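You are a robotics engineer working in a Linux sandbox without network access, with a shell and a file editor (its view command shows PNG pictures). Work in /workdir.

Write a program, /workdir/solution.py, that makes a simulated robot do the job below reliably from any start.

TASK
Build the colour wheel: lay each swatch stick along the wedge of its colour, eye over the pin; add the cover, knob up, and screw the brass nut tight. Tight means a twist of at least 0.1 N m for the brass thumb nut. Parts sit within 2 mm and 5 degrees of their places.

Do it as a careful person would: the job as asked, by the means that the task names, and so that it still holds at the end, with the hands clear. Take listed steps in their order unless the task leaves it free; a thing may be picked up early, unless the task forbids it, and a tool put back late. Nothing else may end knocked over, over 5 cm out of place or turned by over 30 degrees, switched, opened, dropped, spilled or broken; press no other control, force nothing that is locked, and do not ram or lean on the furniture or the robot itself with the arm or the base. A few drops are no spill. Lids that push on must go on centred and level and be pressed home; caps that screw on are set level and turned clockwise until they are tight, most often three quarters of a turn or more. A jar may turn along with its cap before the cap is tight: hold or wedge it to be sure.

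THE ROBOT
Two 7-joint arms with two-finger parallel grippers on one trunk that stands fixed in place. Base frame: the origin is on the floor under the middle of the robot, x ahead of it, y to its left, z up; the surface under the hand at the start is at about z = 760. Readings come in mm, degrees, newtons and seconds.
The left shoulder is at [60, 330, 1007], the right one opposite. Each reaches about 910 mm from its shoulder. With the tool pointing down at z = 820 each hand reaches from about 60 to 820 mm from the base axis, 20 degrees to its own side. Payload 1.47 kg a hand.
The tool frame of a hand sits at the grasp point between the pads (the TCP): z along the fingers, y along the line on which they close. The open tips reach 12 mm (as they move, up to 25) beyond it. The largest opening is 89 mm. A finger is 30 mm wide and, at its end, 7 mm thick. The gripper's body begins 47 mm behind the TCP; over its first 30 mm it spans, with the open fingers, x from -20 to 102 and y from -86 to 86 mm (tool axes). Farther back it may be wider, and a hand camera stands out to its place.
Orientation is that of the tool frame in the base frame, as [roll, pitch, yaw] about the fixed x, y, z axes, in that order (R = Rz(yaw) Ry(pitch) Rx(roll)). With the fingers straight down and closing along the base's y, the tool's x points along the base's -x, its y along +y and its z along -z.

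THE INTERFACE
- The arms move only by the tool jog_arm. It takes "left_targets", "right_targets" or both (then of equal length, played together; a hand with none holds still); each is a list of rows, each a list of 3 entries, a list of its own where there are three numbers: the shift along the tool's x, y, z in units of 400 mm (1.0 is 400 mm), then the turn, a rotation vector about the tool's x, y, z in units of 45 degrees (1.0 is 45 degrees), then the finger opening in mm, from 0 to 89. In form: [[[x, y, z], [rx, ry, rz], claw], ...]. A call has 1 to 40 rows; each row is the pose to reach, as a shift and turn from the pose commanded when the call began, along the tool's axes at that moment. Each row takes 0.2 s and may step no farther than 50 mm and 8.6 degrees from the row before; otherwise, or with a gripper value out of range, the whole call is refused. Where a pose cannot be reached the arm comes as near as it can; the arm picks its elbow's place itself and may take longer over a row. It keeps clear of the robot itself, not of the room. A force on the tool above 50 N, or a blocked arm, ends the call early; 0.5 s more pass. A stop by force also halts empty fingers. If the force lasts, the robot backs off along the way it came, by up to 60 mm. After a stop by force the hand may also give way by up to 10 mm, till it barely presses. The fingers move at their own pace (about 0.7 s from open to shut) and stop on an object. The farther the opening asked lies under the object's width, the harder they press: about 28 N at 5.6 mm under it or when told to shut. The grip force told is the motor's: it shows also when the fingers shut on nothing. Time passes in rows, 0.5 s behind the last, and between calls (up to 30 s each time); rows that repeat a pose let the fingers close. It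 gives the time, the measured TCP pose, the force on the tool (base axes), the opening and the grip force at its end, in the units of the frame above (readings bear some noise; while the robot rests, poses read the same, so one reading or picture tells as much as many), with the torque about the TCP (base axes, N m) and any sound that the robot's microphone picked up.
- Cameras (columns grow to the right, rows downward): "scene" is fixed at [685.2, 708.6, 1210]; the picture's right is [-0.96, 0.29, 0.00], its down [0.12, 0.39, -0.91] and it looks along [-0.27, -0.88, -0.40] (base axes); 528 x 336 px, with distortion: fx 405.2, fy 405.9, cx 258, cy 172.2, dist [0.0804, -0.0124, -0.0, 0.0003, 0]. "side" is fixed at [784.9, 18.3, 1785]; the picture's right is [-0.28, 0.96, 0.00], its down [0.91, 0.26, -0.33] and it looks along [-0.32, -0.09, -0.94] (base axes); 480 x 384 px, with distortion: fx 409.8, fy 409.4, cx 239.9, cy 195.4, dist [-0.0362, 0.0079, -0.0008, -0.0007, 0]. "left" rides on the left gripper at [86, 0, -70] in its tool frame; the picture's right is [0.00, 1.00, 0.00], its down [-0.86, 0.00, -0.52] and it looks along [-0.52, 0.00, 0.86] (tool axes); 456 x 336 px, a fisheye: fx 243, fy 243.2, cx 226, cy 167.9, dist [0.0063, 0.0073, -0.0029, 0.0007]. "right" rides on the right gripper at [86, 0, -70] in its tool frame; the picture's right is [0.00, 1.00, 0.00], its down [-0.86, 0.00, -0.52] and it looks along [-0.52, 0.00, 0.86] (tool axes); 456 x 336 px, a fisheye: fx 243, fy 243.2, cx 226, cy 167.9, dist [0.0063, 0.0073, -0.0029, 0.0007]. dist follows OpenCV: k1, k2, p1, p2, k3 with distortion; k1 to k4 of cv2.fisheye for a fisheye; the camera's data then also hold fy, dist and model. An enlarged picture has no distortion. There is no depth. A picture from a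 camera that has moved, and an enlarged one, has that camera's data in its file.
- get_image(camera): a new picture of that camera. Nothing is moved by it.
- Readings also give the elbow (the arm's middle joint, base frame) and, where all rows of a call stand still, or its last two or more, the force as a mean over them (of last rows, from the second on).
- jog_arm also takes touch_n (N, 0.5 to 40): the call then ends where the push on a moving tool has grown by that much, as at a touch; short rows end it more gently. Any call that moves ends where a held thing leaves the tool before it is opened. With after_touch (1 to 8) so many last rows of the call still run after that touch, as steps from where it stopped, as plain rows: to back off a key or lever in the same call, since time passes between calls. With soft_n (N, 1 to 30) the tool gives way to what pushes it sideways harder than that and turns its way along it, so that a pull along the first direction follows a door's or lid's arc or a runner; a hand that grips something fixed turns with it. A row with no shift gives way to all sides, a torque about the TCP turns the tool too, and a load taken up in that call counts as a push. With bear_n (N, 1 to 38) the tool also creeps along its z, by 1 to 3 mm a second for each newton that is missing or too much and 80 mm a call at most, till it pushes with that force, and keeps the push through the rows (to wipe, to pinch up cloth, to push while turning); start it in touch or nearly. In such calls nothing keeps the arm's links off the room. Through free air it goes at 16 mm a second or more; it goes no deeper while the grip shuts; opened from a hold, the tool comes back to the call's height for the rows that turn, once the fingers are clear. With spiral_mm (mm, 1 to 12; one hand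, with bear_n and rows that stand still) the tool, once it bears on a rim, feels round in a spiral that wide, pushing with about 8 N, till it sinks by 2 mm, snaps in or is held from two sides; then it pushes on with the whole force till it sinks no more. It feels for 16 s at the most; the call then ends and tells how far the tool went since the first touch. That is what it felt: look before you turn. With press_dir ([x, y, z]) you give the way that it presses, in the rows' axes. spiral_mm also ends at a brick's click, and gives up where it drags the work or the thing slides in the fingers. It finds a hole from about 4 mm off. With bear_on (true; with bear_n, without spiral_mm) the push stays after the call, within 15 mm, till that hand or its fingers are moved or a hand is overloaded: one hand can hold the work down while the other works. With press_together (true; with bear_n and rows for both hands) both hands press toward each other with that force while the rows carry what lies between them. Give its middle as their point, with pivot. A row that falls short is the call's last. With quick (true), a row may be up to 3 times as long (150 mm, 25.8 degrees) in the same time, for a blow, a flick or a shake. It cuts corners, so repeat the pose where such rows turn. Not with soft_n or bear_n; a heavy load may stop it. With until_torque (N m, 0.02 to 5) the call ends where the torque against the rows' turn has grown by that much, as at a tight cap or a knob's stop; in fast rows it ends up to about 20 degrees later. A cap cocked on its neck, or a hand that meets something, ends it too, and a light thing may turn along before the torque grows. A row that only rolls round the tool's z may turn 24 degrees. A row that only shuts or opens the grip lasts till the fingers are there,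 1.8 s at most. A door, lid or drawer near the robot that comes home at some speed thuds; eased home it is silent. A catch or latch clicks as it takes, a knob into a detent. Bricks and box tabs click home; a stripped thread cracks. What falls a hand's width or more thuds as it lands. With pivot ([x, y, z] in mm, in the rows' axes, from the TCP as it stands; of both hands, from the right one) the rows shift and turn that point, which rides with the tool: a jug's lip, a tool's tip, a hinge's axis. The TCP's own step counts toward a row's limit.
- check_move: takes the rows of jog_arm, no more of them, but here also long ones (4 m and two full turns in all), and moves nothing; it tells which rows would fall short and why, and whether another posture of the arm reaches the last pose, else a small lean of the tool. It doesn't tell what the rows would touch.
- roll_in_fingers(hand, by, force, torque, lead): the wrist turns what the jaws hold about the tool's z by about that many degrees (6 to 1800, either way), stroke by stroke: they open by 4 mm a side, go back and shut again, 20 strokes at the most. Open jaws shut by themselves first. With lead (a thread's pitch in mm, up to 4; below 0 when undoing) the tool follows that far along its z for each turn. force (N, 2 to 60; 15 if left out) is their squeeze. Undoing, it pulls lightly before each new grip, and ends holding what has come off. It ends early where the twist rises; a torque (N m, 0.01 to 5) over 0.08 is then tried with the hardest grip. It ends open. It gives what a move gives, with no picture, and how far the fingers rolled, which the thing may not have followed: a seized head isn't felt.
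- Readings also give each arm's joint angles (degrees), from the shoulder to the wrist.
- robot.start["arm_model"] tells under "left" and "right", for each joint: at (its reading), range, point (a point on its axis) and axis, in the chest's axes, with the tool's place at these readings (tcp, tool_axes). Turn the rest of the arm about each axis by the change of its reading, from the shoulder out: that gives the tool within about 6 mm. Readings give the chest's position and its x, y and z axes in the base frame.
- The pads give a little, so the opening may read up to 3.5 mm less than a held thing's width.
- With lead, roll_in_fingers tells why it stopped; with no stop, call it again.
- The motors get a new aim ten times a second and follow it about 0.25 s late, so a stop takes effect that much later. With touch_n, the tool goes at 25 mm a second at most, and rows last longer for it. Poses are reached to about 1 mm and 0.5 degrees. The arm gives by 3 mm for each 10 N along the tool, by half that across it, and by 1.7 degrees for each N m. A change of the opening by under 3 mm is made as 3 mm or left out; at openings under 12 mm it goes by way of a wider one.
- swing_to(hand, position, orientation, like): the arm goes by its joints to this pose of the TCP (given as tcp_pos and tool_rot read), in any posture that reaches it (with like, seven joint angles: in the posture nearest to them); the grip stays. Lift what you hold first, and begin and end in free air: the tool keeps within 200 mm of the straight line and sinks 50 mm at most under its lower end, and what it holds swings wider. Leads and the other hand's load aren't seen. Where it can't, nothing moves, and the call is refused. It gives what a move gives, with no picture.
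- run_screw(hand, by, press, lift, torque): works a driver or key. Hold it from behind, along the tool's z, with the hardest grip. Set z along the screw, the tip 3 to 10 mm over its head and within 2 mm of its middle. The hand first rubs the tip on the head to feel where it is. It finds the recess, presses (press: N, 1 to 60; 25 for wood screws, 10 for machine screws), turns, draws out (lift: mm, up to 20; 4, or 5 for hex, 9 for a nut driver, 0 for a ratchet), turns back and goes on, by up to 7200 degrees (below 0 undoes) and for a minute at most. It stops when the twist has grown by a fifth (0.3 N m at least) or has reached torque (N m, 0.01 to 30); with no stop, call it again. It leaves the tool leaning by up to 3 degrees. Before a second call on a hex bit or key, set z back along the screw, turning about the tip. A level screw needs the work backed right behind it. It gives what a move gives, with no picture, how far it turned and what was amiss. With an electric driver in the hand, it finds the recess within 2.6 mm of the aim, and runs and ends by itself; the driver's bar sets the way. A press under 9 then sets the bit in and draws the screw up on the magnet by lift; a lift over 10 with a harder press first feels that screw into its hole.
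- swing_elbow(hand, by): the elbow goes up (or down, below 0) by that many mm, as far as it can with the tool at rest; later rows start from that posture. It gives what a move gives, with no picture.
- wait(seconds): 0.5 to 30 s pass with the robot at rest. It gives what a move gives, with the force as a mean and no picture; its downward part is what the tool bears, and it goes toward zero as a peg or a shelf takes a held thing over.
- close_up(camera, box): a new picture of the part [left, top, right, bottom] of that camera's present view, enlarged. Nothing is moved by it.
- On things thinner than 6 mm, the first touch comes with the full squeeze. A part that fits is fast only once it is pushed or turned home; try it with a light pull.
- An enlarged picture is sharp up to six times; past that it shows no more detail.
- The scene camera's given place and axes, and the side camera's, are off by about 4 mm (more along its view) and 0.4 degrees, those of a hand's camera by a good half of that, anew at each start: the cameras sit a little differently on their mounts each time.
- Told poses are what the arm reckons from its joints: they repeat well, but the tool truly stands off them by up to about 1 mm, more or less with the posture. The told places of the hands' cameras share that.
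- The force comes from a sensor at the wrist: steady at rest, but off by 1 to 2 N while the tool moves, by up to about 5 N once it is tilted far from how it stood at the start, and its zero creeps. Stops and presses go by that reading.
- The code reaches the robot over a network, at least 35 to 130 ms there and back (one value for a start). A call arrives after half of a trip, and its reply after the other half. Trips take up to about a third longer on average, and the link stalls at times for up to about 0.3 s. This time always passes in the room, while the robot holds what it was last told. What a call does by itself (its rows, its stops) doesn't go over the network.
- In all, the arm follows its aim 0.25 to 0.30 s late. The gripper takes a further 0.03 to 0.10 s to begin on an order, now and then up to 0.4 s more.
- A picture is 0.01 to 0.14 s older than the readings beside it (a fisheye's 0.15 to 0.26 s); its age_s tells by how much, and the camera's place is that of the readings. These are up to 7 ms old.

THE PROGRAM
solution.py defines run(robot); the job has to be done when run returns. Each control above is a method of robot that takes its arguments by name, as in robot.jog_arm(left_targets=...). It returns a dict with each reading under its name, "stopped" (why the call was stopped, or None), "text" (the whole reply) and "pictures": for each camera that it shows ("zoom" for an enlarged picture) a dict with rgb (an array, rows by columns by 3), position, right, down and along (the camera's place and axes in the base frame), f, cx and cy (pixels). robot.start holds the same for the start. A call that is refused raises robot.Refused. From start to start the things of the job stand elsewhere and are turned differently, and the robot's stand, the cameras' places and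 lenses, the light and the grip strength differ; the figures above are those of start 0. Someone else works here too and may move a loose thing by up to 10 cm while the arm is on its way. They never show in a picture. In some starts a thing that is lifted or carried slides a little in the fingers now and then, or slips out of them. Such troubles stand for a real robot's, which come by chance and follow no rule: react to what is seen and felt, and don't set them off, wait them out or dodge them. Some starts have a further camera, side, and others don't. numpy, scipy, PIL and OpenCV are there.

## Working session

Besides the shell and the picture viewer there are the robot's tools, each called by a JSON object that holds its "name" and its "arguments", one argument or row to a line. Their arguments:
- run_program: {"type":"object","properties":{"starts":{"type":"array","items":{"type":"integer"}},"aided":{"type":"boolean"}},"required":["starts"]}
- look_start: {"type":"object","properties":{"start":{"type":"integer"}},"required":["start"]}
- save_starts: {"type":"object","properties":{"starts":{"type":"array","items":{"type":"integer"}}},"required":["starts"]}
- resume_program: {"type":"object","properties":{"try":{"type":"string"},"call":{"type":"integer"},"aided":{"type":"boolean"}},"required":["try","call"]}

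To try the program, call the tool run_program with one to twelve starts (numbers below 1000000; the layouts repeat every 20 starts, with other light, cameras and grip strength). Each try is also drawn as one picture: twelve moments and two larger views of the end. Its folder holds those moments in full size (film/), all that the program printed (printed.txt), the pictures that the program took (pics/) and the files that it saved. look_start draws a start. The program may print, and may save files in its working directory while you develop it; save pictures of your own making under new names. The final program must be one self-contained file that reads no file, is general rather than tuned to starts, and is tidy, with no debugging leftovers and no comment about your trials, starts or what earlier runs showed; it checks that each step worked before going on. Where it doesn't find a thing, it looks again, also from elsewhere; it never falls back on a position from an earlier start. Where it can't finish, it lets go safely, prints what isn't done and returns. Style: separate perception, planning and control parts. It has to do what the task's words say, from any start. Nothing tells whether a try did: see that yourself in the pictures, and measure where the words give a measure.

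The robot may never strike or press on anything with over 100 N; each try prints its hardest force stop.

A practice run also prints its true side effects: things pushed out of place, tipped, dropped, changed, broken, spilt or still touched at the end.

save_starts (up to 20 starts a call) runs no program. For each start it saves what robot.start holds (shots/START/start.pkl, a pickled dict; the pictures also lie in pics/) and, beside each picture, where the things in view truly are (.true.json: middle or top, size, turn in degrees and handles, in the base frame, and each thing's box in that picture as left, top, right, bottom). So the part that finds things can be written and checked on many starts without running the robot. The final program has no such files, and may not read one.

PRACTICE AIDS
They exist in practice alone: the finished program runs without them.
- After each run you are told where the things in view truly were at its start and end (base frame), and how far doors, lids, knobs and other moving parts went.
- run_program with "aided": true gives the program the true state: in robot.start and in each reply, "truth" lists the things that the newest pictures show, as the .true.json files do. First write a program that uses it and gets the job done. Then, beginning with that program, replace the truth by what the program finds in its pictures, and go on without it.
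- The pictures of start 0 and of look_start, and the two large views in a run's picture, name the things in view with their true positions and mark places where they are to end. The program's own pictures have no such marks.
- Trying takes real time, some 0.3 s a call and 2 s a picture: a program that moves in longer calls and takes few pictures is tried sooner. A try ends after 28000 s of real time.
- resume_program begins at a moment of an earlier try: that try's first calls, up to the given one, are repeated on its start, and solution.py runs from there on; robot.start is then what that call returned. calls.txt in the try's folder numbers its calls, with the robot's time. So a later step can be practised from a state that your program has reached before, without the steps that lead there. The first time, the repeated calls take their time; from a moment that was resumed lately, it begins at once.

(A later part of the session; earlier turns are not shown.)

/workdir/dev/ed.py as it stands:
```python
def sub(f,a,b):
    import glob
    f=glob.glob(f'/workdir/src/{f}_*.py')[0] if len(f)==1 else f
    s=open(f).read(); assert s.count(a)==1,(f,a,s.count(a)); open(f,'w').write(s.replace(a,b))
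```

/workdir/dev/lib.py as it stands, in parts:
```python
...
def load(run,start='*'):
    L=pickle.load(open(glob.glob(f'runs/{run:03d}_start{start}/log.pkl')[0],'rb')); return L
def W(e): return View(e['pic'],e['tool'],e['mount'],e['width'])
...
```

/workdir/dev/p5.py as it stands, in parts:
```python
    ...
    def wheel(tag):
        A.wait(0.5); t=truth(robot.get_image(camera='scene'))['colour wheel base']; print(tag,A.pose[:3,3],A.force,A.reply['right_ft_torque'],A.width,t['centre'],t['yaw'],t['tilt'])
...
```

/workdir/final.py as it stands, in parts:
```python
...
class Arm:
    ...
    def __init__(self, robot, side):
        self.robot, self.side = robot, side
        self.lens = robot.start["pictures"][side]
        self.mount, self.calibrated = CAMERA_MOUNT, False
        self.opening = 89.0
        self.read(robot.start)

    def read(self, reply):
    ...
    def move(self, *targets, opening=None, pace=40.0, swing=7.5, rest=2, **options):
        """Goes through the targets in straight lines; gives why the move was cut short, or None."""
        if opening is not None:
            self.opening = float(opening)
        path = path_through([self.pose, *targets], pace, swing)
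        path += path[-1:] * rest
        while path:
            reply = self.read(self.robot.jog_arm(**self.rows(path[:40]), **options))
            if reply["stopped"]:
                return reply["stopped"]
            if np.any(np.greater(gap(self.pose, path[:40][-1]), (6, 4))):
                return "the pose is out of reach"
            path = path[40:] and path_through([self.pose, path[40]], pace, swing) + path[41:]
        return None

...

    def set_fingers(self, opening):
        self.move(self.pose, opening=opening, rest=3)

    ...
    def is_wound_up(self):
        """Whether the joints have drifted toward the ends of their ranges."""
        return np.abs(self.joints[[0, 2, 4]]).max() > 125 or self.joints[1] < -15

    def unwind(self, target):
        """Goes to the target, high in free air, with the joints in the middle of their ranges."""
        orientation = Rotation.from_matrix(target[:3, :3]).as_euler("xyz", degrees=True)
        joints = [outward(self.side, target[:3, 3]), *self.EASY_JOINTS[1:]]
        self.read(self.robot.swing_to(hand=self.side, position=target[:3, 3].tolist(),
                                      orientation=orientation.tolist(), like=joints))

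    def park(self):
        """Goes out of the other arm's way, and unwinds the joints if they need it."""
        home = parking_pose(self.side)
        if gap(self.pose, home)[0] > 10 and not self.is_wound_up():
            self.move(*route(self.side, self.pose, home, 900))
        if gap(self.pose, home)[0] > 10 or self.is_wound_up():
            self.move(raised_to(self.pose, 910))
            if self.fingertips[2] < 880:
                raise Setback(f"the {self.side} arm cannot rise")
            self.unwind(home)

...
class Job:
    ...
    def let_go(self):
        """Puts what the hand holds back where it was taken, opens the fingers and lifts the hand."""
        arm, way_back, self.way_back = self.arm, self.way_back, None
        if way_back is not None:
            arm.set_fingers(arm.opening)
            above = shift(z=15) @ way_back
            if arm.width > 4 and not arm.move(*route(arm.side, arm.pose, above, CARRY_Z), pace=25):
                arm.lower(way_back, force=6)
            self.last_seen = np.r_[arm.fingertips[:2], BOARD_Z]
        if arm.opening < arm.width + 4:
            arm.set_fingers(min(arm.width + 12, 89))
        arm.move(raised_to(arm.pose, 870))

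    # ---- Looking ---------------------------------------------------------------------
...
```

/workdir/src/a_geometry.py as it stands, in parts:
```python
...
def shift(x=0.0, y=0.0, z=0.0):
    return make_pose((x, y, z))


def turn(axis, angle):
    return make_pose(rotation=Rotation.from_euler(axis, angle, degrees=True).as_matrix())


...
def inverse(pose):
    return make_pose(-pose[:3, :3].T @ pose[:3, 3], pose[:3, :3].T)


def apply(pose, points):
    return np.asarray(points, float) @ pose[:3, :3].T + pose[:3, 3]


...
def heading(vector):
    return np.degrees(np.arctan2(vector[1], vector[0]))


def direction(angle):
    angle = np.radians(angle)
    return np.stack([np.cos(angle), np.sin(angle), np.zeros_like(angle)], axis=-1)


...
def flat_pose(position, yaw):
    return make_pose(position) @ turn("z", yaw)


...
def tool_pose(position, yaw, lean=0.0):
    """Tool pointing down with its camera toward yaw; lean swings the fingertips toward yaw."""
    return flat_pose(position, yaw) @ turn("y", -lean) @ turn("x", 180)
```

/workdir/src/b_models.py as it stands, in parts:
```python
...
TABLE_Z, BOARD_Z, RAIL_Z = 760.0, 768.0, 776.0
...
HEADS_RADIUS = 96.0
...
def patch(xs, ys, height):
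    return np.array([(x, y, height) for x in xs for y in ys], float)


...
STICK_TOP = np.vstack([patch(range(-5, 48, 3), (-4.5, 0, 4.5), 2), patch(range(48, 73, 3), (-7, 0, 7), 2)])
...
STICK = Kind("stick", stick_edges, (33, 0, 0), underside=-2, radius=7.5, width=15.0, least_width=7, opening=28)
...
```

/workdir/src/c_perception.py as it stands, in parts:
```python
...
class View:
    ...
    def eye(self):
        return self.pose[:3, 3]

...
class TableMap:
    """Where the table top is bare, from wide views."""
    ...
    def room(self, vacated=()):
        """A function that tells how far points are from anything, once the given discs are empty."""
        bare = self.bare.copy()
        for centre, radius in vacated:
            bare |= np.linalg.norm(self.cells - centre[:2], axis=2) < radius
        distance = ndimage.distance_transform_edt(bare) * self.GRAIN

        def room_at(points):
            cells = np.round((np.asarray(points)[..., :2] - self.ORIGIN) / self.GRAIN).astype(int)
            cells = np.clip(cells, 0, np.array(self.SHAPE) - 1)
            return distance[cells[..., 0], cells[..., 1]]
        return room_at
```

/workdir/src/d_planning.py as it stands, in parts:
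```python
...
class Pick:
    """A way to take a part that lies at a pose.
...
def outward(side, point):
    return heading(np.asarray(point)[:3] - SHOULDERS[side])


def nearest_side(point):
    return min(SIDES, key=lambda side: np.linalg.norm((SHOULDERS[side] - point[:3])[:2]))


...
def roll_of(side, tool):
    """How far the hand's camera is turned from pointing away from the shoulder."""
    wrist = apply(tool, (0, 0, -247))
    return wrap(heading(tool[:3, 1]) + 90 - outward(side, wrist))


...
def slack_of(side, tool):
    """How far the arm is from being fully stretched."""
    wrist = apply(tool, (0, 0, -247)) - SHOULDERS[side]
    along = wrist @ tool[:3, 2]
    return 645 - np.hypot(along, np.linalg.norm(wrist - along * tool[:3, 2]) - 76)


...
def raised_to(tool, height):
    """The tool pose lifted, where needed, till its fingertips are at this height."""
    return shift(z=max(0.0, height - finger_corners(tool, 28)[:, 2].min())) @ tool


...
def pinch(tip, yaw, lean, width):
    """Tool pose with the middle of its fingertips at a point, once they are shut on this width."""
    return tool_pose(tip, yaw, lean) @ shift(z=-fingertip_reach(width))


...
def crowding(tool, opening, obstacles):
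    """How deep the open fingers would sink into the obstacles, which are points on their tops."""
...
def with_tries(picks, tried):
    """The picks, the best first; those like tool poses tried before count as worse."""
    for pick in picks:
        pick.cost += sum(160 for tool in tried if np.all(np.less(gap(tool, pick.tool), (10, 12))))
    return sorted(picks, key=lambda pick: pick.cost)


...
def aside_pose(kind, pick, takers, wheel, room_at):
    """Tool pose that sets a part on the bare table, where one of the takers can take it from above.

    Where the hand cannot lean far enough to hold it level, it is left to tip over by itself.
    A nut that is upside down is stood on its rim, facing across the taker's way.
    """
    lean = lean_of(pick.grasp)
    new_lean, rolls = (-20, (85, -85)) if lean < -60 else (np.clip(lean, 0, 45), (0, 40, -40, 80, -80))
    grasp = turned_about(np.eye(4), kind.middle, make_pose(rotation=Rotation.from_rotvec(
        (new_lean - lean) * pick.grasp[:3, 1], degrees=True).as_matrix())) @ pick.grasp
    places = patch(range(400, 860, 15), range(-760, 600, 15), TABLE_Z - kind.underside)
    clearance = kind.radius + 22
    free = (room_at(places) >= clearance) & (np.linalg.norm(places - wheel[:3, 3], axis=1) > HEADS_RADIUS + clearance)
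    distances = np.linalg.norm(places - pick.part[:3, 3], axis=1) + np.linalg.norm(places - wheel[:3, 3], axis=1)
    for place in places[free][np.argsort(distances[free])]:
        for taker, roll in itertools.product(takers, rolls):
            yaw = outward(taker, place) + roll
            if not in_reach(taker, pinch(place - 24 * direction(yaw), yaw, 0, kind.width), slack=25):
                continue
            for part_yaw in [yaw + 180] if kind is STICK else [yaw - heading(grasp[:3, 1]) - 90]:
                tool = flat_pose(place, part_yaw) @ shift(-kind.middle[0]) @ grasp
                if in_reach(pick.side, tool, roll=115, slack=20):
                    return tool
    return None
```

```bash
cd /workdir; for f in dev/ed.py dev/lib.py dev/inj2.py dev/drops.py dev/sum.sh dev/e2.py dev/t20.py dev/t23.py dev/t24.py; do echo "=== $f"; cat $f; done; ls runs | tail -30
```

```text
=== dev/ed.py
def sub(f,a,b):
    import glob
    f=glob.glob(f'/workdir/src/{f}_*.py')[0] if len(f)==1 else f
    s=open(f).read(); assert s.count(a)==1,(f,a,s.count(a)); open(f,'w').write(s.replace(a,b))
=== dev/lib.py
import sys,glob,pickle
sys.path.insert(0,'dev')
exec(''.join(open(f).read() for f in sorted(glob.glob('src/[a-f]_*.py'))))
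from sheet import *
np.set_printoptions(precision=2,suppress=True,linewidth=170)
def draw(view,items,k=2,crop=None):
    im=cv2.resize(np.clip(view.image,0,255).astype(np.uint8),None,fx=k,fy=k,interpolation=cv2.INTER_CUBIC)
    for model,pose,*c in items:
        e=model(apply(inverse(pose),view.eye)); w=apply(pose,e.points)
        for p,s in zip(view.project(w),view.shows(w)):
            q=((p+0.5)*k-0.5)*16
            if abs(q).max()<1e6: cv2.circle(im,(int(q[0]),int(q[1])),20,(c[0] if c else (0,255,0)) if s else (255,0,255),-1,cv2.LINE_AA,4)
    if crop is not None:
        c=(view.project(np.array(crop[0],float))*k).astype(int); h=int(crop[1]*view.scale(np.array(crop[0],float))*k)
        im=cv2.getRectSubPix(im,(2*h,2*h),(float(c[0]),float(c[1])))
    return im
def tr(T,name):
    t=T[name]; return t
def true_wheel(T):
    t=T['colour wheel base']; return flat_pose((t['centre'][0],t['centre'][1],780),t['yaw']+90)
def true_stick(T,c):
    t=T[c+' swatch stick']; return flat_pose(t['centre'],t['yaw'])@shift(-33)
MM=pickle.load(open('tmp/mounts.pkl','rb'))
def V(s,e): return View(e['pic'],e['pose'],MM[s,e['side']],e['width'])
def load(run,start='*'):
    L=pickle.load(open(glob.glob(f'runs/{run:03d}_start{start}/log.pkl')[0],'rb')); return L
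def W(e): return View(e['pic'],e['tool'],e['mount'],e['width'])
MODELS=dict(stick=stick_edges,cover=cover_edges,nut=nut_edges,wheel=wheel_edges)
def show(L,idx,cols=3,size=420,fits=True):
    ims=[draw(W(L[i]),[(MODELS[k],p) for k,p in L[i]['fits']] if fits else [],k=1) for i in idx]
    sheet(ims,cols,size,labels=[f'v{i} #{L[i]["call"]}' for i in idx])
=== dev/inj2.py

# ---- development only: drop things on purpose, one at a time, to practise the recovery ----
class _Abort(Exception): pass
_take0, _carry0, _onw0, _work0 = Job.take, Job.carry, Scene.is_on_wheel, Job.work_on_sticks
_DROPS = dict(stick=[0.6, 8], cover=[1.0, 1], nut=[1.0, 2])
_S = dict(fresh=None, since=0, n=0)
def _take(self, kind, pick):
    self._kind = kind.name; self._stray = kind is STICK and not lies_on_rails(pick.part)
    r = _take0(self, kind, pick)
    if _S['fresh'] is not None: _P('   RECOVERED after', self.robot.n - _S['since'], 'calls'); _S['fresh'] = None
    return r
def _onw(self, points):
    return _onw0(self, points) or (_S['fresh'] is not None and np.hypot(*(np.mean(points, axis=0) - _S['fresh'])[:2]) < 140)
def _stock(f):
    def g(self):
        if _S['fresh'] is not None and self.robot.n - _S['since'] > 330 or self.robot.n > 1500: raise _Abort()
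        return f(self)
    return g
def _carry(self, tool):
    if not hasattr(self, '_rng'): self._rng = np.random.default_rng(int(self.robot.start['pictures']['left']['rgb'].sum()) + 1)
    rng, d = self._rng, _DROPS[self._kind]
    aside = any(f.name == 'put_aside' for f in traceback.extract_stack())
    if d[1] > 0 and not aside and rng.random() < d[0]:
        d[1] -= 1; arm = self.arm
        path = path_through([arm.pose, *route(arm.side, arm.pose, raised_to(tool, CARRY_Z), CARRY_Z)], 30, 7.5)
        n = min(len(path), max(1, int(round(len(path) * rng.uniform(0.1, 1.05)))))
        arm.move(*path[:n], pace=31, swing=7.6, rest=0)
        arm.move(shift(z=4) @ arm.pose @ turn('y', -rng.uniform(0, 14)) @ turn('x', rng.uniform(-4, 4)), rest=0)
        ahead = shift(*(path[min(n + 1, len(path) - 1)][:3, 3] - path[n - 1][:3, 3])) @ arm.pose
        arm.move(ahead, opening=45, pace=25); arm.set_fingers(0)
        _P('   INJECT drop', self._kind, n, len(path), arm.fingertips)
        _S.update(fresh=arm.fingertips, since=self.robot.n); self.stalled = -1
        raise Setback('dropped for practice')
    _carry0(self, tool)
Job.take, Job.carry, Scene.is_on_wheel, Job.take_stock = _take, _carry, _onw, _stock(Job.take_stock)
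Job.PATIENCE = 5
_attempt0 = Job.attempt
def _attempt(self, *steps):
    import io, contextlib
    with contextlib.redirect_stdout(io.StringIO()): _attempt0(self, *steps)
Job.attempt = _attempt
_run1 = _run
def _run(robot):
    try: _run1(robot)
    except _Abort: print('aborted'); _P('ABORT')
=== dev/drops.py
import sys,glob,re,ast,math
run=sys.argv[1]; pat=sys.argv[2] if len(sys.argv)>2 else '*'; allrows=len(sys.argv)>3
tot=ok=0
for d in sorted(glob.glob(f'runs/{run}_start{pat}')):
    print('==',d); cur=None; odd={}; rows=[]
    for ln,l in enumerate(open(d+'/trace.txt')):
        l=l.strip()
        if l.startswith('INJECT'):
            cur=dict(kind=l.split()[2],ev=[],pose=None,ln=ln+1); rows.append(cur)
        elif l.startswith('truth odd'):
            new=ast.literal_eval(l[10:])
            if cur and cur['pose'] is None:
                b=new['base'][0]
                ch=[(k,v) for k,v in new.items() if k!='base' and (k not in odd or math.dist(v[0],odd[k][0])>4)]
                cur['pose']=' '.join('%s r%.0f z%.0f t%d'%(k,math.hypot(v[0][0]-b[0],v[0][1]-b[1]),v[0][2],v[2]) for k,v in ch) or 'rails/seat'
            odd=new
        elif cur is not None:
            m=re.match(r'#\d+ take (\w+) \w+ lean (\S+) facing (\S+) open (\d+) cost (\d+) tip \[\s*(\S+)',l)
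            if m and not(m[2]=='15/15'): cur['ev'].append(f'T({m[2]},u{float(m[6]):.0f},c{m[5]})')
            elif l.startswith('SETBACK') and 'practice' not in l: cur['ev'].append('!'+re.sub(r"\['.*",'',l[8:]).replace('the ','')[:34].strip())
            elif re.match(r'#\d+ (put_aside|search_further|bring_wheel)',l): cur['ev'].append(l.split()[1][:5])
            elif l.startswith('RECOVERED'): cur['ev'].append('OK')
            elif l.startswith('ABORT'): cur['ev'].append('ABORT')
    for r in rows:
        clean=not any(e.startswith('!') or e=='ABORT' for e in r['ev']); tot+=1; ok+=clean
        if allrows or not clean: print('  L%d'%r['ln'],r['pose'],':',' '.join(r['ev'])[:330])
print(ok,'clean of',tot)
=== dev/sum.sh
#!/bin/bash
# brief trace: odd events with some context
for d in runs/$1_start${2:-*}; do echo "== $d"; grep -E -B${3:-0} 'SETBACK|MISNAMED|INJECT|Error|put_aside|search_further|bring_wheel|stopped|fall short|out of reach|twist |trace error|END' $d/trace.txt | cut -c1-${4:-200} | head -${5:-30}; done
=== dev/e2.py

def _run(robot):
    job = Job(robot); job.prepare(); job.take_stock(); scene = job.scene
    st = scene.named_sticks()[0]['yellow']
    job.put_aside(STICK, stick_picks(st.pose, scene.obstacles(but=st), scene.boards(), []), ['right'])
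    for spot, way, press, lean in ((33, 90, 1.0, 0), (58, -90, 1.0, 0), (33, 0, 2.0, 0), (33, 180, 1.0, 20), (20, -90, 0.3, 0)):
        st = scene.named_sticks()[0]['yellow']; job.measure_stick(st); p0 = st.pose.copy()
        yaw = heading(p0[:3, 0]) + 180
        top = apply(p0, (spot, 0, 2))
        tool = pinch(top, yaw, lean, 0) @ shift(15 if lean else 0)
        arm = job.use('right'); arm.travel(shift(z=30) @ tool, opening=0, height=840)
        left = arm.lower(shift(z=-2) @ tool, force=3); f0 = arm.force.copy()
        start = shift(z=-press) @ arm.pose
        end = shift(*(25 * direction(heading(p0[:3, 0]) + way))) @ start
        stopped = arm.move(start, end, pace=4); f1 = arm.force.copy()
        arm.move(shift(z=40) @ arm.pose)
        st.pose = shift(*(15 * direction(heading(p0[:3, 0]) + way))) @ p0
        ok = job.measure_stick(st)
        print(spot, way, press, lean, 'left %.1f' % left, f0, f1, stopped, ok, (apply(inverse(p0) @ st.pose, (spot, 0, 0)) - (spot, 0, 0)).round(1), round(wrap(heading(st.pose[:3, 0]) - heading(p0[:3, 0]))))
=== dev/t20.py
exec(open('dev/lib.py').read())
import time
wheel=flat_pose((580,-66,780),10)
obs=np.vstack([apply(wheel,WHEEL_TOP)]+[apply(seat_of(wheel,c),STICK_TOP) for c in list(COLOURS)[1:]])
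none=np.empty((0,3))
def rep(name,st):
    t=time.time(); p=stick_picks(st,obs,none,[]); t=time.time()-t
    print(name,len(p),'fit',sum(suits_seat(q.grasp) for q in p),'t %.2f'%t)
    f=[q for q in p if suits_seat(q.grasp)]
    for q in p[:2]+f[:1]: print('   ',q.side,'lean %.0f/%.0f'%(lean_of(q.grasp),lean_of(q.tool)),'face %.0f'%q.grasp[0,0],apply(q.grasp,(0,0,25.3)).round(1),'open %.0f'%q.opening,q.margin,'cost %.0f'%q.cost)
rep('flat',flat_pose((560,-300,762.5),170))
rep('far',flat_pose((830,-100,762.5),190))
rep('beside',flat_pose((540,-66-120,762),0))
rep('lean',flat_pose((580,-66-58,786),-90)@turn('y',20))
rep('lean2',flat_pose((580,-66-125,763),90)@turn('y',-24))
rep('top',flat_pose((560,-66-50,786.5),0))
rep('top2',flat_pose((580,-66-30,788),-75)@turn('y',3))
=== dev/t23.py
exec(open('dev/lib.py').read())
L=load(21,47); P=np.array([515,-160,773.])
for i in range(491,572):
    v=W(L[i])
    if not v.shows(P[None])[0]: continue
    c=round_candidates(v,NUT)
    near=[(round(float(s),2),(m-P).round()) for s,m in c if np.linalg.norm((m-P)[:2])<20]
    s=''
    if v.scale(P)>2.2:
        fit=best_fit(nut_edges,[v],[shift(*P)@turn('z',w)@turn('y',90)@shift(z=-6.5) for w in range(0,360,30)],(6,6,5,12,12,.01),reaches=(5,3,2,1,.6,.6))
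        s='fit %.2f tilt %.0f %s like %s'%(fit.support,tilt_of(fit.pose),(apply(fit.pose,NUT.middle)-P).round(1),looks_like(v,NUT,fit.pose))
    if i<512 or s: print(i,'%.1f'%v.scale(P),near,[round(float(x),2) for x,_ in c],s)
=== dev/t24.py
exec(open('dev/lib.py').read())
import time
for run,st,name,P,lo in ((19,0,'yellow',(538,-199,767),59),(21,40,'red',(587,-352,780),0),(21,52,'black',None,0)):
    L=load(run,st); n=0
    for i,e in enumerate(L):
        t=e['truth'].get(name+' swatch stick')
        if not t or not 75<t['tilt']<105: continue
        P=np.array(t['centre']); v=W(e)
        if not(1.4<v.scale(P)<2.2 and v.frames(P+np.array([[40,40,0],[-40,-40,0],[40,-40,0],[-40,40,0]])).all()): continue
        n+=1
        if n>4: break
        t0=time.time(); fs=find_edgewise_sticks(v)
        print(st,i,t['yaw'],'%.1fs'%(time.time()-t0),[('%.2f'%f.support,(apply(f.pose,STICK.middle)-P).round().astype(int).tolist(),int(heading(f.pose[:3,0])),int(tilt_of(f.pose))) for f in sorted(fs,key=lambda f:-f.support)][:5],len(fs))
018_start1
018_start18
018_start19
018_start4
018_start5
019_start0
019_start10
019_start12
019_start13
019_start15
019_start4
019_start7
019_start8
020_start20
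020_start22
020_start23
020_start26
020_start27
020_start29
020_start31
020_start32
021_start40
021_start42
021_start43
021_start47
021_start50
021_start52
021_start53
021_start55
022_start7
```

```bash
cd /workdir; grep -n "joint 7" runs/021_start55/trace.txt | head -8 | cut -c1-260; n=$(grep -n "joint 7" runs/021_start55/trace.txt | head -1 | cut -d: -f1); sed -n "$((n-14)),$((n+22))p" runs/021_start55/trace.txt | cut -c1-230; python - <<'E'
import pickle,glob
s=pickle.load(open(sorted(glob.glob('shots/*/start.pkl'))[0],'rb'))
for side in ('left','right'):
    print([j['range'] for j in s['arm_model'][side]['joints']] if 'joints' in s['arm_model'][side] else s['arm_model'][side])
E
```

```text
426:   #525 jog_arm left hand out of reach, approached as far as the arm can: row 21 (row 21: joint 7 at its end (1 is at the shoulder); short by 5.0 mm and 1.0 degrees)
431:   #528 jog_arm left hand out of reach, approached as far as the arm can: row 2 (row 2: joint 7 at its end (1 is at the shoulder); short by 10.0 mm and 8.0 degrees)
436:   #531 jog_arm left hand out of reach, approached as far as the arm can: row 2 (row 2: joint 7 at its end (1 is at the shoulder); short by 9.0 mm and 7.0 degrees)
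441:   #534 jog_arm left hand out of reach, approached as far as the arm can: row 2 (row 2: joint 7 at its end (1 is at the shoulder); short by 10.0 mm and 7.0 degrees)
446:   #537 jog_arm left hand out of reach, approached as far as the arm can: row 2 (row 2: joint 7 at its end (1 is at the shoulder); short by 9.0 mm and 7.0 degrees)
450:   #540 jog_arm left hand out of reach, approached as far as the arm can: row 1 (row 1: joint 7 at its end (1 is at the shoulder); short by 20.0 mm and 0.0 degrees)
451:   #541 jog_arm left hand out of reach, approached as far as the arm can: row 1 (row 1: joint 7 at its end (1 is at the shoulder); short by 21.0 mm and 0.0 degrees)
     v159 stick sup 0.73 106 [ 490.09 -122.2   785.79] yaw -160.3 tilt 20.1
     v159+ stick sup 0.73 212 [ 489.76 -121.86  787.01] yaw -159.96 tilt 20.58
#517 measure_stick 
#518 unwind 
     v161 stick NONE
     v161 stick sup 0.93 106 [557.35 -89.1  783.02] yaw 4.56 tilt 0.91
     v161 stick sup 0.83 106 [ 547.07 -110.1   780.83] yaw -56.64 tilt 2.51
     v161 stick sup 0.93 106 [ 554.79 -100.39  780.42] yaw -25.92 tilt 0.43
     v161 stick sup 0.94 86 [552.56 -78.51 785.02] yaw 34.81 tilt 1.97
     v161+ stick sup 0.8 212 [ 547.03 -110.4   781.87] yaw -56.0 tilt 0.22
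     v161+ stick sup 0.89 212 [ 554.64 -100.9   782.02] yaw -25.55 tilt 0.78
   sticks 6 True {'orange': (518, 201, 778, 122), 'black': (518, 161, 778, 116), 'yellow': (528, -275, 778, 167), 'grey': (517, -435, 778, 159), 'brown': (490, -122, 788, 4), 'red': (555, -101, 782, 4)}
   truth odd {'base': ([534.0, -90.0, 787.0], 94.0, 0), 'red': ([470.0, -145.0, 775.0], -158.0, 157), 'green': ([529.0, -33.0, 782.0], 94.0, 180), 'brown': ([460.0, -132.0, 775.0], -160.0, 159), 'cover': ([590.0, 64.0, 777.0], -83
#523 put_aside stick 143 ['right']
   #525 jog_arm left hand out of reach, approached as far as the arm can: row 21 (row 21: joint 7 at its end (1 is at the shoulder); short by 5.0 mm and 1.0 degrees)
   SETBACK the left arm was stopped: the pose is out of reach ['put_aside', 'hover', 'travel', 'go']
#525 let_go 
     hand left [471.56 -31.03 875.06] [  83.7   88.3 -110.9   85.3   92.1  125.   175.1]
#527 take_stock 
   #528 jog_arm left hand out of reach, approached as far as the arm can: row 2 (row 2: joint 7 at its end (1 is at the shoulder); short by 10.0 mm and 8.0 degrees)
   SETBACK the left arm was stopped: the pose is out of reach ['take_stock', 'survey', 'travel', 'go']
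#528 let_go 
     hand left [472.99 -31.07 888.02] [  84.3   87.1 -109.6   85.4   90.6  123.8  175.1]
#530 take_stock 
   #531 jog_arm left hand out of reach, approached as far as the arm can: row 2 (row 2: joint 7 at its end (1 is at the shoulder); short by 9.0 mm and 7.0 degrees)
   SETBACK the left arm was stopped: the pose is out of reach ['take_stock', 'survey', 'travel', 'go']
#531 let_go 
     hand left [473.09 -30.97 888.02] [  84.3   87.1 -109.6   85.5   90.6  123.8  175.1]
#533 take_stock 
   #534 jog_arm left hand out of reach, approached as far as the arm can: row 2 (row 2: joint 7 at its end (1 is at the shoulder); short by 10.0 mm and 7.0 degrees)
   SETBACK the left arm was stopped: the pose is out of reach ['take_stock', 'survey', 'travel', 'go']
#534 let_go 
     hand left [473.09 -30.97 888.02] [  84.3   87.1 -109.6   85.5   90.6  123.9  175.1]
#536 take_stock 
   #537 jog_arm left hand out of reach, approached as far as the arm can: row 2 (row 2: joint 7 at its end (1 is at the shoulder); short by 9.0 mm and 7.0 degrees)
   SETBACK the left arm was stopped: the pose is out of reach ['take_stock', 'survey', 'travel', 'go']
#537 let_go 
{'at': [42.23, -14.01, -4.1, 112.22, -1.02, 81.68, -141.6], 'range': [[-175.0, 175.0], [-116.0, 118.0], [-175.0, 175.0], [-3.0, 181.0], [-175.0, 175.0], [-95.0, 178.0], [-175.0, 175.0]], 'point': [[60.0, 330.0, 0.0], [60.0, 330.0, 0.0], [7.5, 377.7, 284.3], [47.6, 346.3, 297.0], [322.8, 129.9, 324.5], [322.8, 129.9, 324.5], [382.5, 82.7, 227.6]], 'axis': [[0.0, 0.0, -1.0], [0.6721, 0.7404, 0.0], [0.1793, -0.1627, -0.9703], [0.619, 0.7852, -0.0173], [-0.7757, 0.6147, 0.1434], [0.6211, 0.7837, 0.0002], [-0.0012, 0.0006, 1.0]], 'slides': [False, False, False, False, False, False, False], 'tcp': [382.7, 82.6, 77.8], 'tool_axes':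 [[-1.0, 0.0, -0.0012], [0.0, 1.0, -0.0006], [0.0012, -0.0006, -1.0]]}
{'at': [-90.45, -27.32, 76.3, 108.61, 27.02, 79.57, 158.99], 'range': [[-175.0, 175.0], [-116.0, 118.0], [-175.0, 175.0], [-3.0, 181.0], [-175.0, 175.0], [-95.0, 178.0], [-175.0, 175.0]], 'point': [[60.0, -330.0, 0.0], [60.0, -330.0, 0.0], [61.0, -195.5, 260.3], [112.0, -207.0, 266.0], [450.6, -299.6, 272.1], [450.6, -299.6, 272.1], [521.7, -326.8, 175.2]], 'axis': [[0.0, 0.0, 1.0], [1.0, -0.0078, 0.0], [0.0036, 0.4589, 0.8885], [0.2435, 0.8613, -0.4459], [0.9181, -0.353, -0.1805], [0.359, 0.9333, 0.001], [0.0009, 0.0007, -1.0]], 'slides': [False, False, False, False, False, False, False], 'tcp': [521.8, -326.7, 25.4], 'tool_axes': [[-1.0, 0.0005, -0.0009], [0.0005, 1.0, 0.0007], [0.0009, 0.0007, -1.0]]}
```

```bash
cd /workdir; mkdir -p old/src_v3 && cp src/*.py old/src_v3/; python - <<'E'
exec(open('dev/ed.py').read())
# --- control: wrist at its end
sub('e','''        self.opening = 89.0
''','''        self.opening, self.fell_short = 89.0, False
''')
sub('e','''                return "the pose is out of reach"
''','''                self.fell_short = True
                return "the pose is out of reach"
''')
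sub('e','''    def set_fingers(self, opening):''','''    def rise(self, height):
        """Lifts the fingertips to a height; a wrist at the end of its range turns back on the way."""
        if self.move(raised_to(self.pose, height)) and abs(self.joints[6]) > 170:
            self.move(raised_to(self.pose @ turn("z", -30 * np.sign(self.joints[6])), height))

    def set_fingers(self, opening):''')
sub('e','''        return np.abs(self.joints[[0, 2, 4]]).max() > 125 or self.joints[1] < -15
''','''        return self.fell_short or np.abs(self.joints[[0, 2, 4]]).max() > 125 or self.joints[1] < -15
''')
sub('e','''                                      orientation=orientation.tolist(), like=joints))
''','''                                      orientation=orientation.tolist(), like=joints))
        self.fell_short = False
''')
sub('e','''            self.move(raised_to(self.pose, 910))
''','''            self.rise(910)
''')
sub('f','''        arm.move(raised_to(arm.pose, 870))
''','''        arm.rise(870)
''')
# --- signed room
sub('c','''        """A function that tells how far points are from anything, once the given discs are empty."""''',
'''        """A function that tells how far points lie inside the bare table, once the given discs are empty."""''')
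sub('c','''        distance = ndimage.distance_transform_edt(bare) * self.GRAIN
''','''        distance = (ndimage.distance_transform_edt(bare) - ndimage.distance_transform_edt(~bare)) * self.GRAIN
''')
# --- aside_pose
s=open('src/d_planning.py').read()
i=s.index('    places = patch(range(400, 860, 15)')
s=s[:i]+'''
    def clearance(points):
        by_wheel = np.linalg.norm(points - wheel[:3, 3], axis=-1) - HEADS_RADIUS - 10
        return np.minimum(room_at(points), by_wheel) - kind.radius

    places = patch(range(400, 860, 15), range(-760, 600, 15), TABLE_Z - kind.underside)
    places = places[clearance(places) >= 22]
    costs = sum(np.linalg.norm(places - pose[:3, 3], axis=1) for pose in (pick.part, wheel))
    for place in places[np.argsort(costs - 10 * np.minimum(clearance(places), 45))]:
        for taker, roll in itertools.product(takers, rolls):
            yaw = outward(taker, place) + roll
            part = flat_pose(place, yaw + (180 if kind is STICK else -heading(grasp[:3, 1]) - 90))
            tool = part @ shift(-kind.middle[0]) @ grasp
            if (clearance(apply(part, patch((-kind.middle[0], kind.middle[0]), [0], 0))).min() >= 22
                    and in_reach(taker, pinch(place - 24 * direction(yaw), yaw, 0, kind.width), slack=25)
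                    and in_reach(pick.side, tool, roll=115, slack=20)):
                return tool
    return None


def drag_step(stick, obstacles, room_at):
    """The level step that takes a stick farthest into the open without running it into anything."""
    body = apply(stick, STICK_TOP)
    walls = cKDTree(obstacles[obstacles[:, 2] > body[:, 2].min() - 2, :2])

    def cost(step):
        bumps = [np.sum(walls.query((body + share * step)[:, :2])[0] < 3.5) for share in (0, 0.1, 0.3, 0.6, 1)]
        middle = apply(stick, STICK.middle) + step
        stretch = max(0.0, 60 - slack_of(nearest_side(middle), tool_pose(middle, 0)))
        return (2 * (max(bumps) - bumps[0]) + bumps[-1] + stretch / 3 + np.linalg.norm(step) / 5
                - 4 * np.minimum(room_at(body + step), 30).mean())

    return sorted((length * way for length in (35, 60) for way in direction(np.arange(0, 360, 30))), key=cost)[:4]


def stick_drag(stick, obstacles, room_at, tried):
    """How to slide a stick into the open under the shut fingertips: a pick on its top and a step, or None."""
    obstacles = obstacles[np.linalg.norm(obstacles - apply(stick, STICK.middle), axis=1) < 160]
    body, drags = apply(stick, STICK_TOP), []
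    for rank, step in enumerate(drag_step(stick, obstacles, room_at)):
        for spot, yaw, lean in itertools.product((0, 20, 38, 57), range(0, 360, 90), (0, 25)):
            tool = pinch(apply(stick, (spot, 0, 0)), heading(stick[:3, 0]) + yaw, lean, 0) @ shift(15 * np.sign(lean))
            tool = tool @ shift(z=-crowding(tool, 0, body))
            path = [shift(*(share * step)) @ tool for share in np.linspace(0, 1, 5)]
            if all(crowding(shift(z=-3) @ pose, 0, obstacles) < 0 for pose in path):
                cost = 20 * rank + abs(spot - 38) + lean / 2
                drags += [(with_tries([Pick(side, stick, inverse(stick) @ tool, 0, 6, cost + abs(roll_of(side, tool)) / 8)], tried)[0], step)
                          for side in SIDES if all(in_reach(side, pose) for pose in path)]
    return min(drags, key=lambda drag: drag[0].cost, default=None)
'''
open('src/d_planning.py','w').write(s)
E
cat > dev/t25.py <<'E'
exec(open('dev/lib.py').read())
import time
# table map of a start
L=load(21,55); vs=[W(e) for e in L if W(e).eye[2]>1100][:4]
tm=TableMap(vs); r=tm.room()(np.dstack([tm.cells,np.zeros(tm.SHAPE)]))
im=np.dstack([np.clip(-r*4,0,255),np.clip(r*4,0,255),tm.bare*80]).astype(np.uint8)
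from PIL import Image
Image.fromarray(cv2.resize(im[::-1,::-1],None,fx=1.5,fy=1.5)).save('tmp/a.png')
E
python dev/t25.py
```

```text
(no output)
```

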